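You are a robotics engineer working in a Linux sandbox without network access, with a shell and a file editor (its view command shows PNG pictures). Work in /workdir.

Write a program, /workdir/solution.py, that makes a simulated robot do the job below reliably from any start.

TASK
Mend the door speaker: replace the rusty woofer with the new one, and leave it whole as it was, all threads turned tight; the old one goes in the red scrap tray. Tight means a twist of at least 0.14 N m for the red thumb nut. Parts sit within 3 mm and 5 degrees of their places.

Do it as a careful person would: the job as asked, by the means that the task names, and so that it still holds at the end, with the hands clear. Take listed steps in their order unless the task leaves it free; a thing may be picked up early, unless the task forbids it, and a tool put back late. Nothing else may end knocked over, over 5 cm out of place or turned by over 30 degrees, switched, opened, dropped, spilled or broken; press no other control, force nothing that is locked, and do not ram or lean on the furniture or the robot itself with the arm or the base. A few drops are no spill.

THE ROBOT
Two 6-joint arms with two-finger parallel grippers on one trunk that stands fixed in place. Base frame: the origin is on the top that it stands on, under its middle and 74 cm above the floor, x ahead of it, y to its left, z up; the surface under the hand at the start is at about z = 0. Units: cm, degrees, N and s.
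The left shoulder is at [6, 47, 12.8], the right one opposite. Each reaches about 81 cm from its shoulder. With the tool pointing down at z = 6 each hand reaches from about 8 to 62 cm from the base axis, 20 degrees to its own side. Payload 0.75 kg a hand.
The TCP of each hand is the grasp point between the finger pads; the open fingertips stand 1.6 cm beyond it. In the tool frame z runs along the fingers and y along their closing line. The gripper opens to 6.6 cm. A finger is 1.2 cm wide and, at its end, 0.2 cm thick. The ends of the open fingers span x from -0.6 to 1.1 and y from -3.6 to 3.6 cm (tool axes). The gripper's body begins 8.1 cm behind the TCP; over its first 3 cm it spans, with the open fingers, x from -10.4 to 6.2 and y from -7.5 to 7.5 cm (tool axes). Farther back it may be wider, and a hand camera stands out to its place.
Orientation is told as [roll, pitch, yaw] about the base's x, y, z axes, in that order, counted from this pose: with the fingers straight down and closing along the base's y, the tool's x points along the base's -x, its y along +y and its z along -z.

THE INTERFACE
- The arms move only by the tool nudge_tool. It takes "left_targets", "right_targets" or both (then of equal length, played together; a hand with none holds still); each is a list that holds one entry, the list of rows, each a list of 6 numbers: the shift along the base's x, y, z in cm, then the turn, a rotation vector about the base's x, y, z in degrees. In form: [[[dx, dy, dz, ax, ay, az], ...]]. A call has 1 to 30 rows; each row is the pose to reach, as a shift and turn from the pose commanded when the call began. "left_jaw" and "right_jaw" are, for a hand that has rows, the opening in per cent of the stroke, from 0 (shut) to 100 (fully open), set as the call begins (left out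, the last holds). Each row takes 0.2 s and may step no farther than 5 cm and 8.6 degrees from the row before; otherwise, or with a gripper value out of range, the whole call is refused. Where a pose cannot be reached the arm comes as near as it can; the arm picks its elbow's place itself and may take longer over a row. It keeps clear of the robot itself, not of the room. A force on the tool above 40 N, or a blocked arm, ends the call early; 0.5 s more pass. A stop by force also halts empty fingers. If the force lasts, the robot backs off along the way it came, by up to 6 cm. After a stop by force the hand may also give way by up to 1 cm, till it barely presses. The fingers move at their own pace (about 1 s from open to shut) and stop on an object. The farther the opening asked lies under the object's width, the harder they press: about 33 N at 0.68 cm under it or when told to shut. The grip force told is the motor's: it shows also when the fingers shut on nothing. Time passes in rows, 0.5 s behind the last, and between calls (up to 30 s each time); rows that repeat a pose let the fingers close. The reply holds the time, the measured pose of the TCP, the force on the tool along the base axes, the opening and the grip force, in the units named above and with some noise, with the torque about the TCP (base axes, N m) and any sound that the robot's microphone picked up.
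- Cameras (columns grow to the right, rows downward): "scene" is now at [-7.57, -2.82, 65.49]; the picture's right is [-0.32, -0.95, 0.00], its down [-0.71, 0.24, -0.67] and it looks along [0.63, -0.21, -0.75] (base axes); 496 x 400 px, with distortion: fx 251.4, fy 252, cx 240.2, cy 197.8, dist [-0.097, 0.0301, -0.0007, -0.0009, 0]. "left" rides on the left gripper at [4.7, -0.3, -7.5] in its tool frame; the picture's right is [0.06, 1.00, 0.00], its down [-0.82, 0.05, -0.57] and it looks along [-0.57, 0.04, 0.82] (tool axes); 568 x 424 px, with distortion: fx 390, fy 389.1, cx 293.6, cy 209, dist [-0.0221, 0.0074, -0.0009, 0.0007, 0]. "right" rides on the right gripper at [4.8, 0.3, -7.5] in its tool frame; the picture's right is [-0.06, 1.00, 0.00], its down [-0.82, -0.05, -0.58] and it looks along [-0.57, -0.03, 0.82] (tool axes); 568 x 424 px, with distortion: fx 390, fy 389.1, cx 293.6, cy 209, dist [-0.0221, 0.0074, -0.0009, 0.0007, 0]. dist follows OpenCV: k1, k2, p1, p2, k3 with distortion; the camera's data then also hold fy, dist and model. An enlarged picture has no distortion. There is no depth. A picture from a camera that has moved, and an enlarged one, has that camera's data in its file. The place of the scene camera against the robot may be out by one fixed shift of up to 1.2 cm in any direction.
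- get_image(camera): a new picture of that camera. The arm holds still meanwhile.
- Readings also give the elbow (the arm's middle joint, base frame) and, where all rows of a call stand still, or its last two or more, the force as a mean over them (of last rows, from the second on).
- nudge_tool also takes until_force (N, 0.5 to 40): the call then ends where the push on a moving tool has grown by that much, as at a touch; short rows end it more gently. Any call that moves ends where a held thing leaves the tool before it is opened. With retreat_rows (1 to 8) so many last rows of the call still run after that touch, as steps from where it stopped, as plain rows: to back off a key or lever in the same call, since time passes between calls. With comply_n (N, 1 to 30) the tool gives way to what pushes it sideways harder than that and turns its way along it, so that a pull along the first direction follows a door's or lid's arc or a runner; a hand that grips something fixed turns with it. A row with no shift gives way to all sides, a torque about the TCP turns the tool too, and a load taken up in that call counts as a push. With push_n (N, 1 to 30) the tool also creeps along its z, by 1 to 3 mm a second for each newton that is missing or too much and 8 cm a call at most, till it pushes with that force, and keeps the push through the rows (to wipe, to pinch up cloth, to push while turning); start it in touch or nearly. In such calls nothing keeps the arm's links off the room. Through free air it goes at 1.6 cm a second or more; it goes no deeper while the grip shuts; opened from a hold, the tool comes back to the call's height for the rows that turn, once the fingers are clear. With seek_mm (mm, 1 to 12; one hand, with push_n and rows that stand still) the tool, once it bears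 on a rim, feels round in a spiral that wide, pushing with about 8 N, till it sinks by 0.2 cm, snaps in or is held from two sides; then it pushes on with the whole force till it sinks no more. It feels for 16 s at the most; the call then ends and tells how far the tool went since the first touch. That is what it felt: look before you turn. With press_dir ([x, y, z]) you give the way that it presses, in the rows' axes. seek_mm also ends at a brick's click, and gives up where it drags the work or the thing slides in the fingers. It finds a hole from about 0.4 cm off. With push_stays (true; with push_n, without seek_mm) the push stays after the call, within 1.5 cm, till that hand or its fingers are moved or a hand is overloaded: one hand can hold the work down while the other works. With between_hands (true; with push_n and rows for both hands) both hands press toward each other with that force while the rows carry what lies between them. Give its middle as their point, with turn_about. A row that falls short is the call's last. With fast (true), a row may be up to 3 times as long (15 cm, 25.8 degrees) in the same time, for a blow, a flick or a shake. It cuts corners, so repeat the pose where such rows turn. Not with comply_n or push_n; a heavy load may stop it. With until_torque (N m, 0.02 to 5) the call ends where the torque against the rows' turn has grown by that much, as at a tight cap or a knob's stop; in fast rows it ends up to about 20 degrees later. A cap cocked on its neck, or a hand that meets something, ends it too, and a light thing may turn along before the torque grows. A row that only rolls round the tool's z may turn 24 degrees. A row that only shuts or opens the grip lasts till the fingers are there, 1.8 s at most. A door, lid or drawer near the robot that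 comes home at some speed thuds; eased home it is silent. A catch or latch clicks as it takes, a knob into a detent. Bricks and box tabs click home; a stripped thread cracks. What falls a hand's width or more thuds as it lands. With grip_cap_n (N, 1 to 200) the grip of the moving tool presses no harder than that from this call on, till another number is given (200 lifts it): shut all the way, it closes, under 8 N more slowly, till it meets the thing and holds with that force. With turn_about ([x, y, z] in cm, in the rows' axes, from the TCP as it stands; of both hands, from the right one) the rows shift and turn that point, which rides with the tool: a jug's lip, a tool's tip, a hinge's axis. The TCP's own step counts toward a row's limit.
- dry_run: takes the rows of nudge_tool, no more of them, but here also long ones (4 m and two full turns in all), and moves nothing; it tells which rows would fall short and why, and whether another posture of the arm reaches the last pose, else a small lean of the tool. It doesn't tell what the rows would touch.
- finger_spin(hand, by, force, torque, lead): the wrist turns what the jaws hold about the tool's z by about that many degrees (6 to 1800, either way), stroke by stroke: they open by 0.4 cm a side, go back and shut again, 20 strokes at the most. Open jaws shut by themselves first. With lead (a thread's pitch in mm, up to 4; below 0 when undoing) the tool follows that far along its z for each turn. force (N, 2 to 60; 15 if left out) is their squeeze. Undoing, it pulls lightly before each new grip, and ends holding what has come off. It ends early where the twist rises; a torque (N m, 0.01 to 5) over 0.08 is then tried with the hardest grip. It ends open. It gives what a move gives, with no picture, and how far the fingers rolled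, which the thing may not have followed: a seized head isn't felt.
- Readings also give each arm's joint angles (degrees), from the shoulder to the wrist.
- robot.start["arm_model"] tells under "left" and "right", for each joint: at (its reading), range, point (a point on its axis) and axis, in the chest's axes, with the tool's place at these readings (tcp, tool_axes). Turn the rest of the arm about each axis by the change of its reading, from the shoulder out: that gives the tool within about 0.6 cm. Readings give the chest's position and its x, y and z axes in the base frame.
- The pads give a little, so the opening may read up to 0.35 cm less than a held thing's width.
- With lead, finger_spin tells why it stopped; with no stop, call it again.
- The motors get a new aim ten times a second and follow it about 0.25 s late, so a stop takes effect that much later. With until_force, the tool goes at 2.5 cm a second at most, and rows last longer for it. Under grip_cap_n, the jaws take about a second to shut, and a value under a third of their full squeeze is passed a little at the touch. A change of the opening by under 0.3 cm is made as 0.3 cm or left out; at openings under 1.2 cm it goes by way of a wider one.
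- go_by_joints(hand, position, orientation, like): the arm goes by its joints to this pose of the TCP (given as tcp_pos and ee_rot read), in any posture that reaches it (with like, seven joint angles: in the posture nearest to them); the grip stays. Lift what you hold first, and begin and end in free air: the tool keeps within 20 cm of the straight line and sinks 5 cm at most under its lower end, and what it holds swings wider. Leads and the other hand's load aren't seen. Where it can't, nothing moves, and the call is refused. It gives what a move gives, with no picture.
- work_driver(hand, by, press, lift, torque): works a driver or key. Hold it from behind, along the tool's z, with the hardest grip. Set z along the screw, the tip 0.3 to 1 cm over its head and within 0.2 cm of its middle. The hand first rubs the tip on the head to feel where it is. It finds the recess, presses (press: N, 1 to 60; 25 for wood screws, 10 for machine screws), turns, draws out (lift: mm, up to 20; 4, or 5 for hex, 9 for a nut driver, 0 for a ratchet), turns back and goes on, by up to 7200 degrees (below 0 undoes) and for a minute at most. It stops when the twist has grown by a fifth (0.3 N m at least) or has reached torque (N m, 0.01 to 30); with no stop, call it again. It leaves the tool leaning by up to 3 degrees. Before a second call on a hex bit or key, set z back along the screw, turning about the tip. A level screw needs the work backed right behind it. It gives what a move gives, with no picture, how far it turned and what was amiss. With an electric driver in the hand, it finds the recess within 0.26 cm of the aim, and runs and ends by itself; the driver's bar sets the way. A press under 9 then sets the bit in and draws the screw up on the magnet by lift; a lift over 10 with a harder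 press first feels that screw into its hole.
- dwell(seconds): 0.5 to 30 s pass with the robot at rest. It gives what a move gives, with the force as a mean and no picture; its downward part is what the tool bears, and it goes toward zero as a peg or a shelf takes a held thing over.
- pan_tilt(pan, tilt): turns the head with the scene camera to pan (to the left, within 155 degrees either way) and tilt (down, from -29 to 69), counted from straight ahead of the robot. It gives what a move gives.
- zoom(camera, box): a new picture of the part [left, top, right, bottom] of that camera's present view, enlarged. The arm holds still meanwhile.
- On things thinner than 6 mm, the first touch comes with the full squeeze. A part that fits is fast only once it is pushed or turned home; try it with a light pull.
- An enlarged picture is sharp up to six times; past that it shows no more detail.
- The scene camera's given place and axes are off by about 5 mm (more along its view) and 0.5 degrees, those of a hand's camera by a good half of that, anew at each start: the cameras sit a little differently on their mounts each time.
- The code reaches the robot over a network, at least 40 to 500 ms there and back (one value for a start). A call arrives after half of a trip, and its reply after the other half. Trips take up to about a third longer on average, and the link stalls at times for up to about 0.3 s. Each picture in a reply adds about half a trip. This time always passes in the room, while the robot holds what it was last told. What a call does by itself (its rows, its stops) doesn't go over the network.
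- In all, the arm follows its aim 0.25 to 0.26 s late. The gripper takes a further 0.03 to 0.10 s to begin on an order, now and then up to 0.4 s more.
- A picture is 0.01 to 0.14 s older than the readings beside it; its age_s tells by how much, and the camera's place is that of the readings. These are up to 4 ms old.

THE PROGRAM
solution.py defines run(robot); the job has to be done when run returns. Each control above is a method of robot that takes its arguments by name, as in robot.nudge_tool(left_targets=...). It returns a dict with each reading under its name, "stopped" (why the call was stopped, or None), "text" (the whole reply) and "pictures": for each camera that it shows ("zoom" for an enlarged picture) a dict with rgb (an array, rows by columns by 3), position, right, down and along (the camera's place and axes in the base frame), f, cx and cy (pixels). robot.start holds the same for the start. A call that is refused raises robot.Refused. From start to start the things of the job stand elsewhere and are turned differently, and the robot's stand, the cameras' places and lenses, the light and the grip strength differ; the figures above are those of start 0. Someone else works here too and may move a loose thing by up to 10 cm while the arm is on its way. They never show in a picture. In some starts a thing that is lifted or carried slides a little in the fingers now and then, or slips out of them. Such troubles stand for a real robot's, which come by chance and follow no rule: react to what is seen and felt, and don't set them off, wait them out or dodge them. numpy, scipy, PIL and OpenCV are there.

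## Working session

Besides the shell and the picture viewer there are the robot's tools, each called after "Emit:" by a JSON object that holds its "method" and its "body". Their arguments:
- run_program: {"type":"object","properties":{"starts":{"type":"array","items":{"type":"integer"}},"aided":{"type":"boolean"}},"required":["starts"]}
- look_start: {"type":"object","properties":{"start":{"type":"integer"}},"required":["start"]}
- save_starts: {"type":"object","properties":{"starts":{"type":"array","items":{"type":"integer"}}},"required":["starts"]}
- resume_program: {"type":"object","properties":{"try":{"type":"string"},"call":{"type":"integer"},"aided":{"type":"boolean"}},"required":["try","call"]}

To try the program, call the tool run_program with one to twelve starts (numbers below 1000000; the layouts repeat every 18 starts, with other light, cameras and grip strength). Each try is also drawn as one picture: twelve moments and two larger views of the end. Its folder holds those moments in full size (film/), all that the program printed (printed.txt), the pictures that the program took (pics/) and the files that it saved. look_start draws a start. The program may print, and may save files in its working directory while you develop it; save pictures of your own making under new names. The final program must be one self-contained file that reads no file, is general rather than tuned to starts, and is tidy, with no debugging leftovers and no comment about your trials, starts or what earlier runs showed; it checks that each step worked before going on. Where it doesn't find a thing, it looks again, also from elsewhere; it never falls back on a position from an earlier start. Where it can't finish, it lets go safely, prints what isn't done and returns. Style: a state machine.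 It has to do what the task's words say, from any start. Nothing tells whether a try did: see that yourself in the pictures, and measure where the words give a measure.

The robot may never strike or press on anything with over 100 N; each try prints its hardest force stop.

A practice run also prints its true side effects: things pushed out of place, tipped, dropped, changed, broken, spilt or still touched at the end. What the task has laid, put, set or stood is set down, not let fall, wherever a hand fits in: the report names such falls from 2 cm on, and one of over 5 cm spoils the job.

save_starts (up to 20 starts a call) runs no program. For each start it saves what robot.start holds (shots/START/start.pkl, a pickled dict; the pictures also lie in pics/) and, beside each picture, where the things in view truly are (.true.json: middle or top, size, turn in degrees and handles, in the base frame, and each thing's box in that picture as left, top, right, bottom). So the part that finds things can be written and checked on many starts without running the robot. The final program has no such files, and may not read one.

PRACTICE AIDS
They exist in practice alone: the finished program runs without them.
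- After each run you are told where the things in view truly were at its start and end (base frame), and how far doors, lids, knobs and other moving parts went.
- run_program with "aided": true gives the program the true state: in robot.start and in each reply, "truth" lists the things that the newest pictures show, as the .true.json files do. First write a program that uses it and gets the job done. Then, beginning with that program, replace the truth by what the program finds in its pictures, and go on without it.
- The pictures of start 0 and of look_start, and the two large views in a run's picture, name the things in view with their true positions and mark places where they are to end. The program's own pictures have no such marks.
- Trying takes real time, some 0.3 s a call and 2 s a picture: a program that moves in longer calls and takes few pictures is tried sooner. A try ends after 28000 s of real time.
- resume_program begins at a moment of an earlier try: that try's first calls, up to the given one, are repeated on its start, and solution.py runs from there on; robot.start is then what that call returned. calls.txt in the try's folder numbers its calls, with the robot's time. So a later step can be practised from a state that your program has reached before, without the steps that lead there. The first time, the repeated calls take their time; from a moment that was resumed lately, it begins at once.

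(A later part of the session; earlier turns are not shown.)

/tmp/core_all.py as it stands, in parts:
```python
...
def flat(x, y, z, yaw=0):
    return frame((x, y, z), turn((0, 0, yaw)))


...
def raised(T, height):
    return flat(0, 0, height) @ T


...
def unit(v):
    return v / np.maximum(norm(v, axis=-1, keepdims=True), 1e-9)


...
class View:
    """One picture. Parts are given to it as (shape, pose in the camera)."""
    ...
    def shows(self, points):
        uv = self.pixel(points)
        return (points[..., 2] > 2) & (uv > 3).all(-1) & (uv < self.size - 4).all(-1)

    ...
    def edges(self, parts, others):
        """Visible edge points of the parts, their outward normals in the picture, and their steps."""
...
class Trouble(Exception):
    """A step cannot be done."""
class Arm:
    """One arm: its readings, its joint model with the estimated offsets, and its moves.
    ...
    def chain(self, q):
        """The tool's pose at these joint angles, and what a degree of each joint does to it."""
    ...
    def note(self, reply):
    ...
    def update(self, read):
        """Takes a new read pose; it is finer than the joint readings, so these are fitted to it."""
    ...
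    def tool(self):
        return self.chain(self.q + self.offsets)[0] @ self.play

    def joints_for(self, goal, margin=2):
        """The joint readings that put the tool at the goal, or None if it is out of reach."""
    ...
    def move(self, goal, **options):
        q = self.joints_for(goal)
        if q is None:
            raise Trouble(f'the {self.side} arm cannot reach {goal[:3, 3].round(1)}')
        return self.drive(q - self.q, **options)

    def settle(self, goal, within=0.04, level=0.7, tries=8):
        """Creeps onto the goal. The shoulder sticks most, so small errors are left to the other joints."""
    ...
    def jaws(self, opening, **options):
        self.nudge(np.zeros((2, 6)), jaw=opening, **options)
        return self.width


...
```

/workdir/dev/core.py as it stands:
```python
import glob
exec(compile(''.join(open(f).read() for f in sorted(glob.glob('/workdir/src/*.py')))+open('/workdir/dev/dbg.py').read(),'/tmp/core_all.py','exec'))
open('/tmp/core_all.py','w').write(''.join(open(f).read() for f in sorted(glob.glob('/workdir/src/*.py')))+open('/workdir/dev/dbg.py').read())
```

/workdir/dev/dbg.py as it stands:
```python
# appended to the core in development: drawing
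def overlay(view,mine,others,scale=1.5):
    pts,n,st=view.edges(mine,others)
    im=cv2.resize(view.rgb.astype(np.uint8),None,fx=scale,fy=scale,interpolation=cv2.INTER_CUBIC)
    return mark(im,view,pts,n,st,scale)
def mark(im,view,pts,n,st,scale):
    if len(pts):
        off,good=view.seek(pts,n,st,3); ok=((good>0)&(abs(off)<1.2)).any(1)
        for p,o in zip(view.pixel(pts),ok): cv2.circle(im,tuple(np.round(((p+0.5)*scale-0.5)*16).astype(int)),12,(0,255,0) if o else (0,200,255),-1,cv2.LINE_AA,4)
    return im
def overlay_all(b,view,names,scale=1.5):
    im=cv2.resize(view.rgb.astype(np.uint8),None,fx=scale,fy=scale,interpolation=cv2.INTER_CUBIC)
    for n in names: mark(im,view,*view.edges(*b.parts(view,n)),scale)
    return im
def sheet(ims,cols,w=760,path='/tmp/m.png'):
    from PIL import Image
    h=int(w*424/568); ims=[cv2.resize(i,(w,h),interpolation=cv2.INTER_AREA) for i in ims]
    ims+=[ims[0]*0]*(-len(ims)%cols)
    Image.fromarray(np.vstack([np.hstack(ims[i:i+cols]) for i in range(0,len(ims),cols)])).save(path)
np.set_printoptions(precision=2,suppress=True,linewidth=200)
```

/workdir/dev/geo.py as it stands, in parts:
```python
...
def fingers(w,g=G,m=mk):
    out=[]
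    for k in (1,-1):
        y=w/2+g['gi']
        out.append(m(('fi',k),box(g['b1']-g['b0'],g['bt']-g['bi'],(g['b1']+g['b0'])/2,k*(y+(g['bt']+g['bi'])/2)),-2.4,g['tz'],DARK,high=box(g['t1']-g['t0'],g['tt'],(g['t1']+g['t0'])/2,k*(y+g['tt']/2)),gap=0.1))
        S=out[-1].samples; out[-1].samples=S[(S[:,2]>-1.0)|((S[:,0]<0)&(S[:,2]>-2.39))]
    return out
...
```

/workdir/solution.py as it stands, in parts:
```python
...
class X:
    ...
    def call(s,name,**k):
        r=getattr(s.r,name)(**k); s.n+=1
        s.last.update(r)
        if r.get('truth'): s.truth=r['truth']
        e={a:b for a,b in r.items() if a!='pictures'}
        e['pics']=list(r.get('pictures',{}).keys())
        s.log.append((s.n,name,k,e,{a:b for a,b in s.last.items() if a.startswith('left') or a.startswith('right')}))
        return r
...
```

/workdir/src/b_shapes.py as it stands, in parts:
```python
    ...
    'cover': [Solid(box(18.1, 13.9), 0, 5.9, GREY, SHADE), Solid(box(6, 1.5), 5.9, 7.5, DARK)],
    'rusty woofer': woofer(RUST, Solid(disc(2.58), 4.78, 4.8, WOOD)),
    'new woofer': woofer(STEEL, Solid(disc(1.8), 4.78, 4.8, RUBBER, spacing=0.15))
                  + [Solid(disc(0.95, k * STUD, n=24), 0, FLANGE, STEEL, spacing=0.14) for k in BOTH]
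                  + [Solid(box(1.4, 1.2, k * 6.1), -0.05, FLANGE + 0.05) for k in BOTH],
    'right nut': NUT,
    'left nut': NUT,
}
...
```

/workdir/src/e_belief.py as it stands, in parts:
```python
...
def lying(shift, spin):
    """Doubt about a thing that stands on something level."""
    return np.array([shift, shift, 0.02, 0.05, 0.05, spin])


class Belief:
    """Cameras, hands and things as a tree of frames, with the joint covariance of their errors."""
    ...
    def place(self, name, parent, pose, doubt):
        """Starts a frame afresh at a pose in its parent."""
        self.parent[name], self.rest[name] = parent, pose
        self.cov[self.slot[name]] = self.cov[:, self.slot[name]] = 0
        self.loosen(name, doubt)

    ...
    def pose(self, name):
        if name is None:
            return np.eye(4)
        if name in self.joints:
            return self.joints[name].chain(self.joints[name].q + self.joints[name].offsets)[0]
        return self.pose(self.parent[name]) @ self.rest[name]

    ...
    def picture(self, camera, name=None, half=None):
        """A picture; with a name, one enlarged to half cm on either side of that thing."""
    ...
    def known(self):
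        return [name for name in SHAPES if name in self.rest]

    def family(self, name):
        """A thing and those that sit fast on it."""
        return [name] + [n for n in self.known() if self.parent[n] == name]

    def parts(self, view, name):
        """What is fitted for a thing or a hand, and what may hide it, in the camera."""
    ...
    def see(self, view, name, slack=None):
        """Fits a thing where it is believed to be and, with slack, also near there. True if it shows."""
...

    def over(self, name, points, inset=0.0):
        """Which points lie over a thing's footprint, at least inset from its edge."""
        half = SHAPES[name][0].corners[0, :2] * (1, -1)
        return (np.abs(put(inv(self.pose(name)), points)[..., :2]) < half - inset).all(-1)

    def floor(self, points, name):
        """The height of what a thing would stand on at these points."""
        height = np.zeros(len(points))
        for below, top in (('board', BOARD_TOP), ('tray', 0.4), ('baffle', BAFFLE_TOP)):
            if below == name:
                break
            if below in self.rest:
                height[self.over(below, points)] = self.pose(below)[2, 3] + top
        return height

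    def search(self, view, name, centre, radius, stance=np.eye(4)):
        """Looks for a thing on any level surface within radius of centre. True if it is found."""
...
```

View /tmp/m.png

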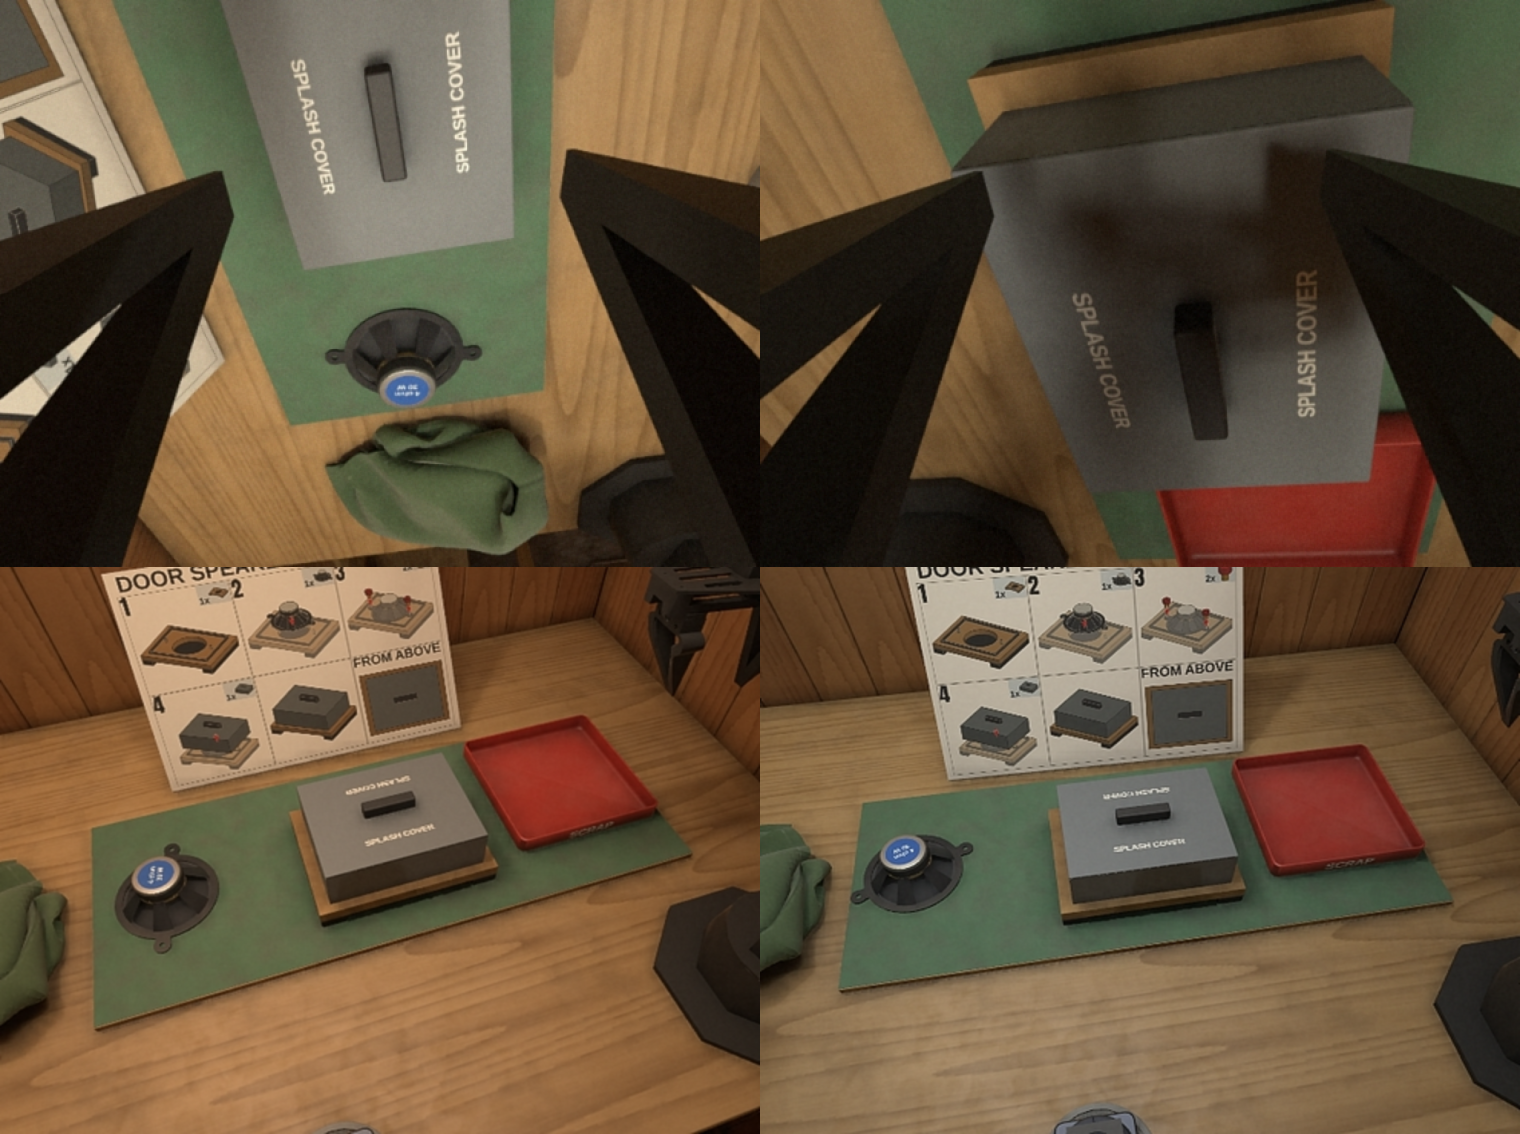

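```bash
cd /workdir; cat > src/f_job.py <<'E'


# ---------------------------------------------------------------- the job

NUTS = ('right nut', 'left nut')
SEATS = {'cover': flat(0, 0, BAFFLE_TOP),
         'rusty woofer': flat(0, 0, BAFFLE_TOP),
         'new woofer': flat(0, 0, BAFFLE_TOP),
         'right nut': flat(STUD, 0, BAFFLE_TOP + FLANGE),
         'left nut': flat(-STUD, 0, BAFFLE_TOP + FLANGE)}
FIRM = np.zeros(6)
NUDGED = lying(0.6, 4)
SLIPPED = np.array([0.4, 0.1, 0.4, 4, 8, 4])

Grip = namedtuple('Grip', 'height opening width')


def grip_for(name):
    """Height of the TCP over the thing's foot, the opening to come with, and the width then held."""
    if name == 'cover':
        return Grip(7.7, 4.0, 1.45)
    return Grip(2.1, 3.8, 2.1) if name in NUTS else Grip(4.0, 6.6, 5.45)


class Job:
    def __init__(self, robot):
        self.robot = robot
        self.left, self.right = Arm(robot, 'left'), Arm(robot, 'right')
        self.world = Belief(robot, {'left': self.left, 'right': self.right})
        self.pose = self.world.pose

    # Getting about

    def held(self, arm):
        return next((name for name in self.world.known() if self.world.parent[name] == arm.hand), None)

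    def hop(self, arm, goal, **options):
        """Goes up, across and down, no higher than the things on the way ask for."""
        here, load = arm.tool(), self.held(arm)
        hang, width = (FINGERTIP, 5.0) if load is None else (grip_for(load).height, size_of(load) + 2.5)
        way = np.linspace(here[:3, 3], goal[:3, 3], 25)
        tops = [top_of(name, self.pose(name)) for name in self.world.known()
                if name != load and self.world.distance(name, way).min() < max(width, 5)]
        height = max([0] + tops) + hang + 1.8
        if norm(way[-1, :2] - way[0, :2]) > 1.5 or norm(gap(goal, here)[3:]) > 10:
            if here[2, 3] < height - 0.5:
                arm.move(raised(here, height - here[2, 3]))
            if goal[2, 3] < height - 0.5:
                arm.move(raised(goal, height - goal[2, 3]), **options)
        arm.move(goal, **options)

    def retire(self, arm):
        """Takes an arm aside, where it hides nothing."""
        x, y, z = arm.shoulder
        self.hop(arm, flat(x + 21, y - 5 * np.sign(y), z + 16) @ DOWN, speed=18)

    def vantage(self, point, yaw, height):
        """The upright tool pose from which the hand's camera has the point between its fingers."""
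        return flat(*point, yaw) @ flat(0.45 * (height + 7.5) * -1 + 4.75, 0, height) @ DOWN

    def look(self, arm, *names):
        """Takes a picture with the hand's camera; True if the first of the things shows."""
        view = self.world.picture(arm.side)
        return [self.world.see(view, name, SLIPPED if name == self.held(arm) else NUDGED) for name in names][0]

    # States

    def survey(self):
        world = self.world
        self.retire(self.left)
        self.retire(self.right)
        if not world.search(world.picture('scene'), 'board', (33, -10), 22):
            raise Trouble('the work board is not to be seen')
        view, middle = world.picture('scene', 'board', 44), self.pose('board')[:3, 3]
        world.see(view, 'board')
        world.place('baffle', None, np.eye(4), FIRM)
        world.place('cover', 'baffle', SEATS['cover'], FIRM)
        for name in ('baffle', 'tray', 'new woofer'):
            if not world.search(view, name, middle, 40):
                raise Trouble(f'the {name} is not to be seen')
        if self.pose('baffle')[1, 0] > 0:
            world.place('baffle', None, self.pose('baffle') @ flat(0, 0, 0, 180), NUDGED)
        world.see(world.picture('scene', 'baffle', 17), 'baffle', NUDGED)
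        world.search(world.picture('scene', 'new woofer', 12), 'new woofer', self.pose('new woofer')[:3, 3], 1.3)
        for name in ('rusty woofer', *NUTS):
            world.place(name, 'baffle', SEATS[name], FIRM)
        return 'calibrate'

    def calibrate(self):
        world = self.world
        for arm, stops in ((self.right, ((0, 17), (70, 14), (-90, 15))), (self.left, ((-90, 20), (-60, 16)))):
            for opening in (3.6, 6.6):
                arm.jaws(opening)
                world.see(world.picture(arm.side), arm.hand)
            for yaw, height in stops:
                point = put(self.pose('baffle'), (0 if arm is self.right else -8, 0, 6))
                goal = self.vantage(point, yaw, height)
                while arm.joints_for(goal, 12) is None:
                    goal[:2, 3] += unit(arm.shoulder[:2] - goal[:2, 3])
                self.hop(arm, goal, speed=15, rest=2)
                self.look(arm, 'baffle', 'board', 'new woofer')
            self.retire(arm)
        return 'uncover'


def size_of(name):
    return max(norm(solid.corners[:, :2], axis=1).max() for solid in SHAPES[name])


def top_of(name, T):
    return max(put(T, solid.corners)[:, 2].max() for solid in SHAPES[name])
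E
python3 - <<'E'
p='/workdir/src/e_belief.py'; s=open(p).read()
a=s.index("    def over(self"); b=s.index("    def floor(self")
s=s[:a]+'''    def distance(self, name, points):
        """How far the points lie outside a thing's footprint, seen from above; negative inside."""
        local, corners = put(inv(self.pose(name)), points)[:, :2], SHAPES[name][0].corners[:, :2]
        if len(corners) > 8:
            return norm(local, axis=1) - size_of(name)
        outside = np.abs(local) - corners.max(0)
        return norm(outside.clip(0), axis=1) + outside.max(1).clip(None, 0)

'''+s[b:]
s=s.replace("height[self.over(below, points)]","height[self.distance(below, points) < 0]")
open(p,'w').write(s)
E
cat > dev/wrap.py <<'E'

# ================= development wrapper =================
import pickle, base64, zlib, time, traceback, os
def P(*a): print(*a,file=open('out.txt','a'))
class Tap:
    def __init__(s,robot,n=0): s.r=robot; s.start=robot.start; s.Refused=robot.Refused; s.n=n; s.log=[]; s.truth=None; s.t=robot.start.get('time_s')
    def __getattr__(s,name):
        def f(**k):
            try: r=getattr(s.r,name)(**k)
            except Exception as e: P('REFUSED',name,e); raise
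            s.n+=1; s.t=r.get('time_s',s.t); s.log.append((s.n,name,k,{a:b for a,b in r.items() if a!='pictures'}))
            if r.get('truth'): s.truth=r['truth']
            if name not in('get_image','zoom'):
                h=k.get('hand') or ('left' if 'left_targets' in k else 'right'); rows=k.get(h+'_targets')
                o={a:b for a,b in k.items() if 'targets' not in a}
                if rows: o={'rows':len(rows[0]),'to':np.round(rows[0][-1],2).tolist(),**o}
                P(f' {s.n} t{s.t} {name[:6]} {h[0]}',o,'p',r[h+'_tcp_pos'],r[h+'_ee_rot'],'F',r[h+'_wrist_force'],'Tz',r[h+'_wrist_torque'][2],'w',r[h+'_grip_width'],r[h+'_finger_force'],r['stopped'] or '')
                extra=[l for l in r['text'].split('\n') if l and not l.startswith(('left_','right_','time_s','chest','head pan'))]
                if extra and (name!='nudge_tool' or len(k)>2 or r['stopped'] or 'sound' in r['text']): P('     >',' | '.join(extra)[:700])
            return r
        return f
VIEWS=[]; TAP=[None]
_see=Belief.see; _fit=View.fit; _pic=Belief.picture; FITS=[]
def fit_(s,*a): f=_fit(s,*a); FITS.append(f); return f
def flush(b):
    if VIEWS and VIEWS[-1]['im'] is not None:
        v=VIEWS[-1]; os.makedirs('ov',exist_ok=True); cv2.imwrite(f"ov/{v['n']:03d}_{v['cam']}.jpg",v['im'][...,::-1],[1,88]); v['im']=None
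def pic_(s,camera,*a,**k):
    flush(s); v=_pic(s,camera,*a,**k)
    VIEWS.append(dict(n=TAP[0].n,cam=camera,png=cv2.imencode('.png',v.rgb.astype(np.uint8))[1],told=v.told,aim=v.aim,focal=v.focal,centre=v.centre,dist=v.distortion,seen=[],
        arms={h:(a.q.copy(),a.read.copy(),a.width) for h,a in s.arms.items()},truth=TAP[0].truth,
        im=cv2.resize(v.rgb.astype(np.uint8),None,fx=1.5,fy=1.5,interpolation=cv2.INTER_CUBIC)))
    return v
def see_(s,view,name,*a,**k):
    del FITS[:]; ok=_see(s,view,name,*a,**k); T=s.pose(name); v=VIEWS[-1]
    mine,others=s.parts(view,name)
    if v['im'] is not None: mark(v['im'],view,*view.edges(mine,others),1.5)
    v['seen'].append((name,ok,{n:inv(s.pose(view.camera)@view.aim)@s.pose(n) for n in s.known()+[a.hand for a in s.arms.values()]},s.family(name) if name in SHAPES else []))
    rel=s.rest[name]; rel=gap(rel,DOWN) if s.parent[name] and 'hand' in s.parent[name] else gap(rel,np.eye(4))
    P(f'   see {TAP[0].n} {view.camera} {name}: {"ok" if ok else "NO"}',' '.join(f'{f.hits}/{f.seen} d{f.change}' for f in FITS),'->',s.parent[name] or '',rel)
    return ok
View.fit=fit_; Belief.see=see_; Belief.picture=pic_
def snap(job,tag):
    t=job.robot; objs=[job,job.left,job.right,job.world]; p=job.__dict__.pop('pose')
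    for o in objs: o.robot=None
    d=[{k:v for k,v in o.__dict__.items() if k not in('left','right','world','arms','joints')} for o in objs]
    os.makedirs('snap',exist_ok=True); pickle.dump((t.n,tag,d),open(f'snap/{t.n:03d}_{tag}.pkl','wb'))
    for o in objs: o.robot=t
    job.pose=p; P(f'=== {tag} call {t.n} t {t.t} offsets',job.right.offsets,job.left.offsets)
def restore(tap):
    n,tag,d=pickle.loads(zlib.decompress(base64.b64decode(SNAP))); tap.n=n
    objs=[object.__new__(c) for c in (Job,Arm,Arm,Belief)]
    for o,e in zip(objs,d): o.__dict__.update(e); o.robot=tap
    job,job.left,job.right,job.world=objs; w=job.world
    w.arms={'left':job.left,'right':job.right}; w.joints={h+' joints':a for h,a in w.arms.items()}; job.pose=w.pose
    return job,tag
def run(robot):
    tap=TAP[0]=Tap(robot); t0=time.time(); job=None
    try:
        job,state=restore(tap) if SNAP else (Job(tap),'survey')
        experiment(job,state)
    except Exception: P(traceback.format_exc()); print(traceback.format_exc()[-600:])
    finally:
        if job: flush(job.world); snap(job,'end')
        pickle.dump(tap.log,open('log.pkl','wb')); pickle.dump(VIEWS,open('views.pkl','wb')); P('real',time.time()-t0,'cpu',time.process_time())
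def states(job,state,until=None):
    while state and state!=until:
        snap(job,state); state=getattr(job,state)()
    return state
E
cat > dev/build.py <<'E'
#!/usr/bin/env python3
# build.py [experiment.py [snapshot glob]] -> solution.py
import sys,glob,base64,zlib
s=''.join(open(f).read() for f in sorted(glob.glob('/workdir/src/*.py')))
if len(sys.argv)>1:
    snap=''
    if len(sys.argv)>2:
        f=sorted(glob.glob('/workdir/runs/'+sys.argv[2]))[0]; print(f); snap=base64.b64encode(zlib.compress(open(f,'rb').read())).decode()
    s+=open('/workdir/dev/dbg.py').read()+open('/workdir/dev/wrap.py').read()+f'SNAP={snap!r}\n'+open(sys.argv[1]).read()
compile(s,'s','exec'); open('/workdir/solution.py','w').write(s)
E
chmod +x dev/build.py
cat > dev/x1.py <<'E'
def experiment(job,state):
    states(job,state,'uncover'); snap(job,'uncover')
    a=job.right; rng=np.random.default_rng(1)
    for k in range(8):
        g=job.pose('baffle')@flat(*(rng.uniform(-1,1,3)*(7,3,2)+(0,0,17)),rng.choice([0,90,180]))@DOWN
        a.move(g); n=job.robot.n; P('MISS0',gap(g,a.tool()))
        ok=a.settle(g); P('SETTLE',ok,job.robot.n-n,gap(g,a.tool()))
        g=raised(g,-3); a.move(g,speed=5); n=job.robot.n; P('MISS1',gap(g,a.tool()))
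        ok=a.settle(g); P('SETTLE',ok,job.robot.n-n,gap(g,a.tool()))
        a.call('dwell',seconds=1); P('AFTER',gap(g,a.tool()))
E
dev/build.py dev/x1.py
```

```text
(no output)
```

Emit:
{"method": "run_program", "body": {"starts": [0,7]}}

```text
start 0: the program ran to its end; ended at 215 s after 159 calls; force stops 0; side effects: none; picture: runs/011_start0/film.png
truly, at the start (base frame, cm): new woofer middle [35.9, 11.7, 3.6], turned -9.0 degrees; grey splash cover middle [33.8, -14.8, 8.1], turned -90.0 degrees; scrap top [37.8, -39.1, 1.6], turned -90.0 degrees; green work shorts middle [33.2, 33.1, 3.4], its own corners (two of the hem, then the upper outer ends) [[32.2, 28.5, 0.1], [45.1, 29.4, 0.1], [45.0, 39.8, 0.5], [30.2, 42.4, 0.2]], the middle of its top edge [40.8, 35.1, 0.1], 18% lying open; red scrap tray middle [37.8, -39.1, 2.6], turned -90.0 degrees; speaker baffle middle [33.8, -14.8, 3.5], turned -90.0 degrees; green work board middle [35.8, -14.8, 0.6], turned -90.0 degrees
truly, at the end (base frame, cm): new woofer middle [35.9, 11.7, 3.6], turned -9.0 degrees; grey splash cover middle [33.8, -14.8, 8.1], turned -90.0 degrees; scrap top [37.8, -39.1, 1.6], turned -90.0 degrees; speaker baffle middle [33.8, -14.8, 3.5], turned -90.0 degrees; green work board middle [35.8, -14.8, 0.6], turned -90.0 degrees; red scrap tray middle [37.8, -39.1, 2.6], turned -90.0 degrees; green work shorts middle [33.2, 33.1, 3.4], its own corners (two of the hem, then the upper outer ends) [[32.2, 28.5, 0.1], [45.1, 29.4, 0.1], [45.0, 39.8, 0.5], [30.2, 42.4, 0.2]], the middle of its top edge [40.8, 35.1, 0.1], 18% lying open; speaker leaflet middle [63.2, -11.2, 13.3], turned -90.0 degrees

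start 7: the program ran to its end; ended at 259 s after 171 calls; force stops 0; side effects: none; picture: runs/011_start7/film.png
truly, at the start (base frame, cm): new woofer middle [36.5, 17.8, 3.6], turned 114.0 degrees; grey splash cover middle [33.8, -9.8, 8.1], turned -90.0 degrees; scrap top [37.8, -34.1, 1.6], turned -90.0 degrees; speaker baffle middle [33.8, -9.8, 3.5], turned -90.0 degrees; green work board middle [35.8, -9.8, 0.6], turned -90.0 degrees; red scrap tray middle [37.8, -34.1, 2.6], turned -90.0 degrees; speaker leaflet middle [61.9, -7.2, 13.3], turned -91.0 degrees; green work shorts middle [33.2, 38.1, 3.4], its own corners (two of the hem, then the upper outer ends) [[32.2, 33.5, 0.1], [45.1, 34.4, 0.1], [45.0, 44.9, 0.5], [30.2, 47.4, 0.2]], the middle of its top edge [40.8, 40.1, 0.1], 18% lying open
truly, at the end (base frame, cm): new woofer middle [36.5, 17.8, 3.6], turned 114.0 degrees; grey splash cover middle [33.8, -9.8, 8.1], turned -90.0 degrees; scrap top [37.8, -34.1, 1.6], turned -90.0 degrees; speaker baffle middle [33.8, -9.8, 3.5], turned -90.0 degrees; green work board middle [35.8, -9.8, 0.6], turned -90.0 degrees; red scrap tray middle [37.8, -34.1, 2.6], turned -90.0 degrees; green work shorts middle [33.2, 38.1, 3.4], its own corners (two of the hem, then the upper outer ends) [[32.2, 33.5, 0.1], [45.1, 34.4, 0.1], [45.0, 44.9, 0.5], [30.2, 47.4, 0.2]], the middle of its top edge [40.8, 40.1, 0.1], 18% lying open; speaker leaflet middle [61.9, -7.2, 13.3], turned -91.0 degrees
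```

```bash
cd /workdir; for s in 0 7; do grep -E 'see|===|real|Trace|Error' runs/011_start$s/out.txt | cut -c1-230; grep -E 'MISS|SETTLE|AFTER' runs/011_start$s/out.txt | paste - - - - - | cut -c1-260; done; head -5 runs/011_start0/calls.txt | cut -c1-200; tail -2 runs/011_start0/calls.txt | cut -c1-200
```

```text
=== survey call 0 t 0.0 offsets [0. 0. 0. 0. 0. 0.] [0. 0. 0. 0. 0. 0.]
   see 3 scene board: ok 278/328 d[ 0.91  1.06 -0.1  -0.09 -0.11 -1.81] ->  [ 37.41 -16.24  -0.    -0.    -0.    90.37]
   see 5 scene board: ok 277/328 d[-0.02  0.14 -0.1  -0.33 -0.16  0.01] ->  [ 36.98 -16.48  -0.    -0.    -0.01  90.33]
   see 5 scene baffle: ok 591/601 d[ 0.66  0.04  0.11 -0.02  0.02  4.56] ->  [ 34.88 -16.69   1.2   -0.01  -0.    90.17]
   see 5 scene tray: ok 242/272 d[ 0.01  0.52  0.19 -0.09  0.32 -4.04] ->  [ 39.   -41.08   1.2   -0.01   0.    90.31]
   see 5 scene new woofer: ok 248/285 d[ 0.38  0.15  0.05 -0.05  0.   -0.66] ->  [ 36.98  10.13   1.2   -0.    -0.   170.77]
   see 7 scene baffle: ok 522/601 d[ 0.03 -0.05  0.1   0.13 -0.05  0.01] 523/601 d[ 0.03 -0.05  0.1   0.14 -0.06  0.  ] ->  [ 34.93 -16.47   1.2    0.    -0.01 -89.88]
   see 9 scene new woofer: ok 193/285 d[-0.09 -0.09  0.01  0.02 -0.   -0.47] ->  [ 36.92  10.1    1.19   0.     0.01 170.57]
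=== calibrate call 9 t 4.4 offsets [0. 0. 0. 0. 0. 0.] [0. 0. 0. 0. 0. 0.]
   see 11 right right hand: ok 156/168 d[ 0.1   0.06  0.34 -0.03  0.14 -0.21] -> right joints [0. 0. 0. 0. 0. 0.]
   see 13 right right hand: ok 148/168 d[ 0.   -0.    0.01 -0.    0.01 -0.05] -> right joints [0. 0. 0. 0. 0. 0.]
   see 15 right baffle: ok 245/280 d[-3.09  0.02 -0.07  3.43  0.52  5.86] 245/280 d[-3.07  0.03 -0.07  3.5   0.36  5.82] ->  [ 34.54 -16.31   1.2    0.01  -0.02 -89.99]
   see 15 right board: ok 42/49 d[-0.   -0.1   0.01 -0.08  0.04  0.02] 42/49 d[ 0.   -0.13  0.   -0.01 -0.    0.11] ->  [ 36.78 -16.16  -0.01   0.01  -0.01  90.13]
   see 15 right new woofer: NO 0/0 d[0. 0. 0. 0. 0. 0.] 0/0 d[0. 0. 0. 0. 0. 0.] ->  [ 36.7   10.25   1.19   0.     0.01 170.47]
   see 17 right baffle: ok 134/184 d[ 0.05  0.14  0.    0.24 -0.2   0.07] 131/185 d[ 0.05  0.13  0.01  0.11 -0.13  0.25] ->  [ 34.53 -16.36   1.2    0.01  -0.02 -89.92]
   see 17 right board: ok 87/87 d[-0.1   0.07  0.    0.04  0.18 -0.1 ] ->  [ 36.74 -16.22  -0.01   0.    -0.01  90.15]
   see 17 right new woofer: ok 225/273 d[-0.05 -0.03  0.01 -0.05  0.18  0.08] 224/272 d[-0.06 -0.03  0.01 -0.04  0.04  0.74] ->  [ 36.69  10.22   1.19  -0.01   0.01 170.54]
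   see 19 right baffle: ok 50/198 d[ 0.17  0.01  0.09 -0.04 -0.28 -0.01] 179/195 d[ 0.26  0.55 -0.   -0.03 -0.05 -0.05] ->  [ 35.03 -16.55   1.2    0.    -0.02 -90.02]
   see 19 right board: ok 73/84 d[-0.05 -0.31  0.01 -0.23  0.03 -0.04] 82/84 d[-0.46 -0.37 -0.    0.02  0.09 -0.13] ->  [ 37.01 -16.62  -0.01   0.     0.    89.93]
   see 19 right new woofer: NO 0/0 d[0. 0. 0. 0. 0. 0.] 0/0 d[0. 0. 0. 0. 0. 0.] ->  [ 36.68  10.24   1.19  -0.01   0.01 170.49]
   see 22 left left hand: ok 162/168 d[-0.16  0.04 -0.31 -0.17 -0.17  0.25] -> left joints [0. 0. 0. 0. 0. 0.]
   see 24 left left hand: ok 135/168 d[-0.    0.   -0.    0.03  0.    0.08] -> left joints [0. 0. 0. 0. 0. 0.]
   see 26 left baffle: ok 449/516 d[-2.16  0.76 -0.41  0.61  1.67  3.19] 458/466 d[-1.98  0.9  -0.54  1.73  0.72  3.59] ->  [ 34.55 -16.05   1.2   -0.    -0.04 -89.92]
   see 26 left board: ok 143/146 d[-0.03 -0.33 -0.08 -0.19  0.5   0.43] ->  [ 36.51 -15.86  -0.01  -0.01   0.02  90.18]
   see 26 left new woofer: ok 33/33 d[-0.18 -0.01 -0.01  0.01  0.05 -0.14] ->  [ 36.25  10.75   1.19  -0.01   0.01 170.57]
   see 28 left baffle: ok 372/432 d[ 0.   -0.25 -0.06  0.07 -0.44 -0.01] 375/431 d[ 0.   -0.27 -0.04  0.06 -0.52 -0.03] ->  [ 34.01 -15.53   1.2   -0.01  -0.05 -90.11]
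   see 28 left board: ok 59/72 d[ 0.01 -0.01  0.03 -0.1   0.03  0.1 ] 58/72 d[-0.   -0.03  0.01 -0.03 -0.    0.34] ->  [ 36.18 -15.53  -0.01  -0.01   0.01  90.  ]
   see 28 left new woofer: ok 78/84 d[ 0.03 -0.05  0.04 -0.07  0.01  0.13] ->  [ 36.18  11.01   1.19  -0.01   0.01 170.45]
=== uncover call 29 t 58.8 offsets [-2.73 -0.31 -0.35  2.59  3.    3.55] [-0.31  0.49 -1.07  1.44  0.11 -3.24]
=== end call 159 t 215.1 offsets [-2.73 -0.31 -0.35  2.59  3.    3.55] [-0.31  0.49 -1.07  1.44  0.11 -3.24]
real 156.31314778327942 cpu 14.131682953
MISS0 [-0.23  0.41  0.49  0.56 -1.33  0.1 ]	SETTLE False 8 [-0.04 -0.06 -0.14 -0.51  0.5  -0.05]	MISS1 [-0.14  0.01 -0.01 -0.18  0.46 -0.02]	SETTLE True 3 [ 0.02  0.02  0.05  0.05 -0.03 -0.04]	AFTER [-0.   -0.    0.03  0.05 -0.03 -0.04]
MISS0 [-0.23 -0.17  0.19  0.34  0.12 -0.  ]	SETTLE False 8 [-0.04 -0.01 -0.06 -0.35  0.18  0.22]	MISS1 [-0.06  0.05 -0.08  0.1   0.63 -0.43]	SETTLE False 8 [ 0.04  0.04  0.01  0.07 -0.08  0.05]	AFTER [ 0.02  0.02  0.02  0.07 -0.08  0.05]
MISS0 [-0.27 -0.12  0.02  0.25  0.04  0.17]	SETTLE True 3 [ 0.03 -0.01 -0.   -0.46  0.2   0.12]	MISS1 [ 0.07  0.08 -0.17 -0.25  0.35 -0.16]	SETTLE True 5 [-0.03  0.01 -0.01  0.08 -0.03  0.02]	AFTER [-0.02  0.02  0.04  0.18 -0.13  0.02]
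MISS0 [-0.19 -0.22 -0.05  0.33 -0.27 -0.12]	SETTLE True 4 [ 0.03 -0.01  0.01 -0.08  0.01 -0.08]	MISS1 [ 0.1  -0.04 -0.   -0.16  0.43  0.19]	SETTLE True 4 [-0.03 -0.01 -0.02 -0.19  0.23 -0.32]	AFTER [-0.06 -0.04 -0.04 -0.3   0.22 -0.32]
MISS0 [ 0.01  0.1   0.1   1.16 -0.21 -0.25]	SETTLE False 8 [-0.01  0.02 -0.01 -0.15  0.1   0.03]	MISS1 [-0.04  0.09  0.11 -0.13 -0.16 -0.04]	SETTLE False 8 [-0.05 -0.13 -0.01  0.16 -0.15 -0.45]	AFTER [-0.03 -0.13  0.02  0.16 -0.25 -0.45]
MISS0 [-0.3  -0.1   0.21  0.34  0.02 -0.49]	SETTLE False 8 [ 0.03 -0.11  0.1  -0.21 -0.01 -0.  ]	MISS1 [-0.07  0.19  0.12  0.28  0.14 -0.03]	SETTLE False 8 [-0.07  0.08  0.11  0.49 -0.15 -0.14]	AFTER [-0.07  0.1   0.15  0.49 -0.15 -0.14]
MISS0 [ 0.01 -0.11 -0.99 -0.99 -1.96 -0.03]	SETTLE False 8 [0.02 0.13 0.13 0.37 0.02 0.33]	MISS1 [ 0.15  0.03 -0.03 -0.04  0.01 -0.02]	SETTLE False 8 [-0.14  0.11 -0.01  0.04  0.12  0.08]	AFTER [-0.15  0.12  0.01  0.14  0.12  0.08]
MISS0 [ 0.03 -0.07 -0.33 -0.18 -0.27  0.18]	SETTLE True 7 [ 0.02 -0.02 -0.03 -0.4   0.32  0.24]	MISS1 [-0.07  0.21 -0.17  0.19  0.4  -0.34]	SETTLE False 8 [-0.11  0.02 -0.06  0.04  0.09  0.15]	AFTER [-0.14  0.01 -0.08  0.03  0.09  0.15]
=== survey call 0 t 0.0 offsets [0. 0. 0. 0. 0. 0.] [0. 0. 0. 0. 0. 0.]
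   see 3 scene board: ok 251/328 d[ 6.84 -1.23 -0.62  0.   -0.43 -1.41] ->  [ 36.8  -11.13  -0.     0.    -0.    90.59]
   see 5 scene board: ok 278/328 d[ 0.01  0.1  -0.09 -0.31 -0.03 -0.02] ->  [ 36.39 -11.28  -0.    -0.    -0.01  90.44]
   see 5 scene baffle: ok 590/603 d[ 0.72 -0.07  0.2   0.11 -0.21 -3.69] ->  [ 34.43 -11.64   1.2   -0.    -0.    90.61]
   see 5 scene tray: ok 248/272 d[-0.24 -0.13  0.2  -0.34 -0.13  0.65] ->  [ 38.57 -36.06   1.2   -0.01  -0.     0.65]
   see 5 scene new woofer: ok 254/280 d[-0.24 -0.09  0.06 -0.04 -0.05  2.41] ->  [ 36.8   16.27   1.19  -0.    -0.   113.83]
   see 7 scene baffle: ok 532/603 d[ 0.03 -0.11  0.14  0.02 -0.   -0.02] 533/603 d[ 0.03 -0.11  0.14  0.02 -0.01 -0.02] ->  [ 34.31 -11.41   1.21   0.    -0.01 -89.53]
   see 9 scene new woofer: ok 192/280 d[ 0.   -0.09  0.01  0.02 -0.   -0.09] ->  [ 36.77  16.2    1.19   0.     0.   113.91]
=== calibrate call 9 t 7.5 offsets [0. 0. 0. 0. 0. 0.] [0. 0. 0. 0. 0. 0.]
   see 11 right right hand: ok 168/168 d[ 0.5   0.49 -0.42 -0.03 -0.04 -0.42] -> right joints [0. 0. 0. 0. 0. 0.]
   see 13 right right hand: ok 156/164 d[ 0.    0.01 -0.01 -0.01 -0.02 -0.06] -> right joints [0. 0. 0. 0. 0. 0.]
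   see 15 right baffle: ok 95/156 d[-1.91 -2.21  2.71 -0.31  2.69  1.78] 99/160 d[-1.58 -1.54  2.05  1.91  2.57  1.74] ->  [ 34.17 -11.3    1.21   0.    -0.01 -89.57]
   see 15 right board: NO 0/48 d[0. 0. 0. 0. 0. 0.] 0/5 d[ 0.02  1.82  0.01  0.25 -0.12  0.31] ->  [ 36.35 -11.13  -0.01   0.01  -0.01  90.44]
   see 15 right new woofer: NO 0/0 d[0. 0. 0. 0. 0. 0.] 0/0 d[0. 0. 0. 0. 0. 0.] ->  [ 36.69  16.3    1.19   0.     0.   113.87]
   see 17 right baffle: NO 23/187 d[ 0.05 -0.34 -0.11 -0.17 -0.01  0.31] 95/209 d[-0.81 -0.63  0.17 -0.23  0.45 -0.67] ->  [ 34.17 -11.3    1.21   0.    -0.01 -89.57]
   see 17 right board: ok 10/87 d[-0.11  0.37 -0.11  0.32  0.35  0.49] 69/79 d[-1.86  0.93 -0.49 -0.33  2.56 -2.07] ->  [ 35.39 -12.11  -0.01   0.     0.01  89.43]
   see 17 right new woofer: NO 138/262 d[-0.41 -0.54 -0.65  0.25  0.94 -1.  ] 143/261 d[-0.5  -0.55 -0.58  0.18  0.85 -1.93] ->  [ 36.74  16.57   1.19   0.     0.   113.8 ]
   see 19 right baffle: NO 26/200 d[-0.    0.34  0.09  0.07  0.48  0.57] 79/199 d[ 0.05  0.53 -0.25  0.12  0.05  1.01] ->  [ 34.23 -10.92   1.21   0.    -0.01 -89.65]
   see 19 right board: NO 8/91 d[-0.03 -0.2   0.03 -0.1  -0.09  0.07] 8/81 d[-0.1  -0.63 -0.01 -0.02 -0.17  7.6 ] ->  [ 35.39 -12.11  -0.01   0.     0.01  89.43]
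   see 19 right new woofer: NO 0/0 d[0. 0. 0. 0. 0. 0.] 0/0 d[0. 0. 0. 0. 0. 0.] ->  [ 36.74  16.57   1.19   0.     0.   113.8 ]
   see 22 left left hand: ok 165/168 d[-0.09 -0.04 -0.05  0.17  0.   -0.04] -> left joints [0. 0. 0. 0. 0. 0.]
   see 24 left left hand: ok 160/168 d[ 0.01  0.   -0.01  0.03  0.04 -0.05] -> left joints [0. 0. 0. 0. 0. 0.]
   see 26 left baffle: ok 480/494 d[-2.11  1.39 -0.79  1.06  1.89  2.84] ->  [ 33.94 -10.53   1.21  -0.    -0.02 -89.53]
   see 26 left board: ok 11/132 d[ 0.67 -0.   -0.02 -0.09 -0.11 -0.14] 134/134 d[ 0.98 -0.97 -0.06 -0.09 -0.02  0.97] ->  [ 36.06 -10.65  -0.02  -0.     0.    90.51]
   see 26 left new woofer: NO 0/0 d[0. 0. 0. 0. 0. 0.] 0/0 d[0. 0. 0. 0. 0. 0.] ->  [ 36.45  16.96   1.19   0.     0.   113.87]
   see 28 left baffle: ok 394/437 d[ 0.05 -0.11  0.01  0.16 -0.25  0.07] ->  [ 33.83 -10.36   1.21  -0.01  -0.02 -89.62]
   see 28 left board: ok 56/75 d[-0.01  0.06 -0.01  0.05  0.   -0.01] 56/75 d[ 0.01  0.07 -0.01  0.03  0.   -0.02] ->  [ 35.93 -10.53  -0.02   0.01  -0.    90.37]
   see 28 left new woofer: ok 10/15 d[ 0.14  0.01  0.01  0.   -0.02  0.04] 13/13 d[ 0.25 -0.07  0.   -0.   -0.    0.38] ->  [ 36.36  17.15   1.19   0.     0.   113.8 ]
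=== uncover call 29 t 67.0 offsets [-2.35  1.53  2.45  0.33 -3.46 -2.08] [-0.15  0.46 -1.28  2.26 -0.04 -2.22]
=== end call 171 t 259.3 offsets [-2.35  1.53  2.45  0.33 -3.46 -2.08] [-0.15  0.46 -1.28  2.26 -0.04 -2.22]
real 180.41502261161804 cpu 13.587111335
MISS0 [-0.2   0.15  0.64  0.54 -1.01 -0.47]	SETTLE False 8 [ 0.07  0.02 -0.16  0.18 -0.1  -0.1 ]	MISS1 [ 0.14  0.01  0.08 -0.03 -0.29  0.25]	SETTLE False 8 [ 0.01  0.04  0.09  0.47 -0.41 -0.07]	AFTER [ 0.03  0.04  0.14  0.47 -0.41 -0.17]
MISS0 [ 0.03 -0.2  -0.71 -0.56  0.25  0.18]	SETTLE False 8 [ 0.14  0.11  0.04  0.22 -0.38  0.08]	MISS1 [-0.17  0.08  0.13  0.03  0.02 -0.3 ]	SETTLE True 7 [-0.02  0.01  0.03  0.04  0.23 -0.01]	AFTER [-0.03  0.   -0.02 -0.06  0.23 -0.01]
MISS0 [ 0.1  -0.09  0.72  0.19 -0.79  0.05]	SETTLE False 8 [-0.07 -0.01 -0.09 -0.17  0.33  0.3 ]	MISS1 [ 0.08  0.1  -0.05 -0.08  0.22 -0.06]	SETTLE False 8 [-0.08 -0.06 -0.3   0.21 -0.19 -0.16]	AFTER [-0.09 -0.09 -0.32  0.11 -0.18 -0.16]
MISS0 [-0.15 -0.31  0.13  0.21 -0.09  0.09]	SETTLE True 3 [ 0.01  0.02 -0.03 -0.29 -0.07  0.01]	MISS1 [-0.05  0.02 -0.02  0.02  0.32  0.01]	SETTLE False 8 [ 0.01  0.02 -0.08  0.3  -0.29  0.02]	AFTER [-0.02  0.01 -0.11  0.3  -0.29  0.02]
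MISS0 [-0.01 -0.09  0.16  1.72 -0.22 -0.15]	SETTLE False 8 [ 0.03  0.03 -0.29 -0.47  0.05  0.41]	MISS1 [-0.04  0.07  0.11  0.03  0.03 -0.17]	SETTLE False 8 [ 0.01  0.06 -0.08  0.32 -0.28  0.03]	AFTER [ 0.01  0.04 -0.09  0.32 -0.28  0.03]
MISS0 [-0.   -0.08 -0.2   0.14 -0.16 -0.13]	SETTLE False 8 [-0.06  0.05 -0.07 -0.15  0.14  0.06]	MISS1 [ 0.01  0.04  0.33 -0.06 -0.16 -0.18]	SETTLE True 4 [ 0.03  0.    0.02  0.14 -0.17  0.01]	AFTER [ 0.03 -0.02 -0.01  0.14 -0.07 -0.1 ]
MISS0 [ 0.04  0.   -1.69 -1.73 -1.33  0.26]	SETTLE False 8 [ 0.02  0.17  0.01  0.53 -0.18  0.14]	MISS1 [ 0.14 -0.06  0.46  0.62 -0.29 -0.12]	SETTLE False 8 [-0.12  0.18 -0.   -0.07  0.13  0.09]	AFTER [-0.14  0.23 -0.06 -0.06  0.33  0.08]
MISS0 [-0.02  0.05 -0.4  -0.53 -0.18  0.15]	SETTLE False 8 [-0.06 -0.01 -0.03  0.29  0.4  -0.01]	MISS1 [-0.06 -0.05  0.02  0.19  0.3  -0.07]	SETTLE False 8 [-0.   -0.01  0.27  0.17 -0.2  -0.14]	AFTER [ 0.01  0.    0.25  0.08 -0.09 -0.14]
1 2.2 s nudge_tool
2 4.4 s nudge_tool
3 4.5 s get_image
4 6.0 s get_image
5 6.1 s zoom
158 213.5 s nudge_tool
159 215.1 s dwell
```

```bash
cd /workdir; cat > dev/ov.py <<'E'
#!/usr/bin/env python3
# ov.py RUNGLOB cols width ids... -> /tmp/m.png   (ids: n, a-b)
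import sys,glob,numpy as np,cv2
cols,w=int(sys.argv[2]),int(sys.argv[3]); ims=[]
for run in sorted(glob.glob('/workdir/runs/'+sys.argv[1])):
    for f in sorted(glob.glob(run+'/ov/*.jpg'),key=lambda f:int(f.split('/')[-1].split('_')[0])):
        n=int(f.split('/')[-1].split('_')[0])
        if any(int(a.split('-')[0])<=n<=int(a.split('-')[-1]) for a in sys.argv[4:]):
            im=cv2.resize(cv2.imread(f),(w,w*424//568),interpolation=cv2.INTER_AREA); cv2.putText(im,run.split('/')[-1][4:]+' '+f.split('/')[-1][:-4],(3,14),0,0.5,(0,255,255)); ims.append(im)
print(len(ims)); ims+=[ims[0]*0]*(-len(ims)%cols)
cv2.imwrite('/tmp/m.png',np.vstack([np.hstack(ims[i:i+cols]) for i in range(0,len(ims),cols)]))
E
chmod +x dev/ov.py; dev/ov.py '011*' 3 500 15-19
cat > dev/s1.py <<'E'
import sys,pickle; sys.path.insert(0,'/workdir/dev')
from core import *
from plot import *
class Fake:
    def __init__(s,st): s.start=st
def series(run,s):
    a=Arm(Fake(pickle.load(open(f'shots/{s}/start.pkl','rb'))),'right'); out=[]
    for n,name,k,r in pickle.load(open(run+'/log.pkl','rb')):
        if 'right_tcp_pos' not in r: continue
        q=a.q; J=a.chain(q)[1]; a.note(r); rows=k.get('right_targets')
        c=solve(J,rows[0][-1]) if rows else np.zeros(6)
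        out.append(np.r_[n,len(rows[0]) if rows else 0,c,a.q-q])
    return np.array(out)
if __name__=='__main__':
    D=series('runs/011_start0',0)
    for d in D[(D[:,0]>29)&(D[:,0]<62)]: print(int(d[0]),int(d[1]),d[2:8],d[8:])
E
python3 dev/s1.py
```

```text
6
30 20 [ 58.75  24.67   5.7   -1.82 -29.58 -31.25] [ 29.73  41.19 -22.25   0.28 -18.89 -59.96]
31 3 [ 0.82 -2.03  0.87 -0.51 -0.78  0.78] [ 0.95  0.03 -0.11 -0.27 -0.21  0.28]
32 2 [-0.2  -0.83  0.33 -0.27 -0.56  0.51] [-0.04 -0.15 -0.01 -0.42 -0.26  0.62]
33 2 [-0.07 -0.67  0.34  0.49 -0.3  -0.44] [ 0.02 -0.99  0.47  0.34 -0.73  0.11]
34 2 [-0.09 -0.    0.47 -0.5  -0.6  -0.21] [-0.13 -0.06  0.41 -0.32 -0.61 -0.46]
35 2 [0.2  0.   0.01 0.5  0.49 0.44] [ 0.   -0.02  0.04  0.21  0.06 -0.03]
36 2 [ 0.04 -0.   -0.   -0.5   0.24  0.28] [ 0.05 -0.08  0.12 -0.34  0.53  0.57]
37 2 [-0.02  2.   -1.31  0.5   0.74 -0.45] [ 0.06  0.06 -0.35  0.29  0.44 -0.2 ]
38 2 [-0.18 -0.    1.09 -0.5  -1.36 -0.09] [-0.06  0.02 -0.05 -0.03 -0.62 -0.13]
39 6 [-0.01  1.05  4.52  0.01 -4.83  0.45] [-0.06  1.19  4.3  -0.2  -5.22  0.02]
40 2 [ 0.2  -0.    0.02  0.5   0.37  0.02] [-0.    0.17  0.15  0.39  0.28  0.31]
41 2 [ 0.05 -0.   -0.93 -0.5   0.32 -0.44] [ 0.06  0.04 -0.33 -0.21  0.34 -0.21]
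42 2 [-0.01 -0.   -0.11  0.02  0.03 -0.08] [-0.01 -0.07  0.09  0.01 -0.17 -0.1 ]
43 0 [0. 0. 0. 0. 0. 0.] [-0.    0.05 -0.11  0.    0.06 -0.01]
44 6 [ 5.53 -4.5  -7.24  0.08  9.87  5.96] [ 5.56 -0.58 -9.86 -0.29 10.58  5.59]
45 2 [-0.2  -0.73  0.85  0.46 -0.61 -0.44] [ 0.06 -0.78  0.13  0.24 -0.36 -0.03]
46 2 [-0.1  -0.    0.65  0.08  0.52 -0.02] [-0.05 -0.04  0.65  0.11  0.15 -0.07]
47 2 [-0.05 -0.    0.05 -0.5  -0.67  0.44] [-0.05 -0.   -0.09 -0.15  0.11  0.25]
48 2 [-0.   -0.    0.13  0.5  -0.23 -0.44] [-0.06 -0.06  0.15  0.13 -0.39 -0.14]
49 2 [ 0.2  -0.    0.09 -0.02  0.49 -0.06] [ 0.02 -0.03  0.05  0.01 -0.02 -0.18]
50 2 [ 0.04 -0.    0.07 -0.03  0.01  0.44] [ 0.11 -0.01  0.28 -0.05  0.09  0.  ]
51 2 [-0.2  -0.   -0.82  0.03 -0.62  0.12] [-0.08 -0.03 -0.5   0.03 -0.1   0.22]
52 2 [ 0.02 -0.    0.88 -0.   -0.05 -0.44] [-0.06  0.01  0.23  0.08 -0.03  0.04]
53 6 [ 0.18  2.12  5.35 -0.47 -5.3  -0.14] [ 0.23  0.39  5.14 -0.64 -5.45 -0.35]
54 2 [-0.2   0.    0.35  0.56 -0.45  0.44] [-0.02  0.05  0.37  0.5  -0.22  0.13]
55 2 [-0.13 -0.   -0.91  0.06  0.69  0.08] [-0.2   0.05 -0.12  0.22  0.13  0.06]
56 2 [ 0.2  -0.   -0.25 -0.5   0.1   0.03] [-0.04 -0.02 -0.45 -0.23  0.42  0.28]
57 2 [ 0.11 -0.    0.86  0.5  -0.63 -0.44] [ 0.14  0.06  0.41  0.06 -0.7  -0.14]
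58 2 [-0.03 -0.   -0.93  0.01  0.72 -0.11] [ 0.    0.   -0.61  0.08  0.67 -0.04]
59 2 [-0.03 -0.    0.84 -0.5  -0.59 -0.07] [ 0.03 -0.01  0.3  -0.28 -0.28 -0.22]
60 2 [-0.14  0.    0.05  0.5   0.57  0.44] [-0.01 -0.    0.06  0.38  0.43  0.02]
61 2 [-0.05 -0.   -0.01 -0.5  -0.61  0.12] [-0.05  0.07 -0.1  -0.16 -0.1   0.18]
```

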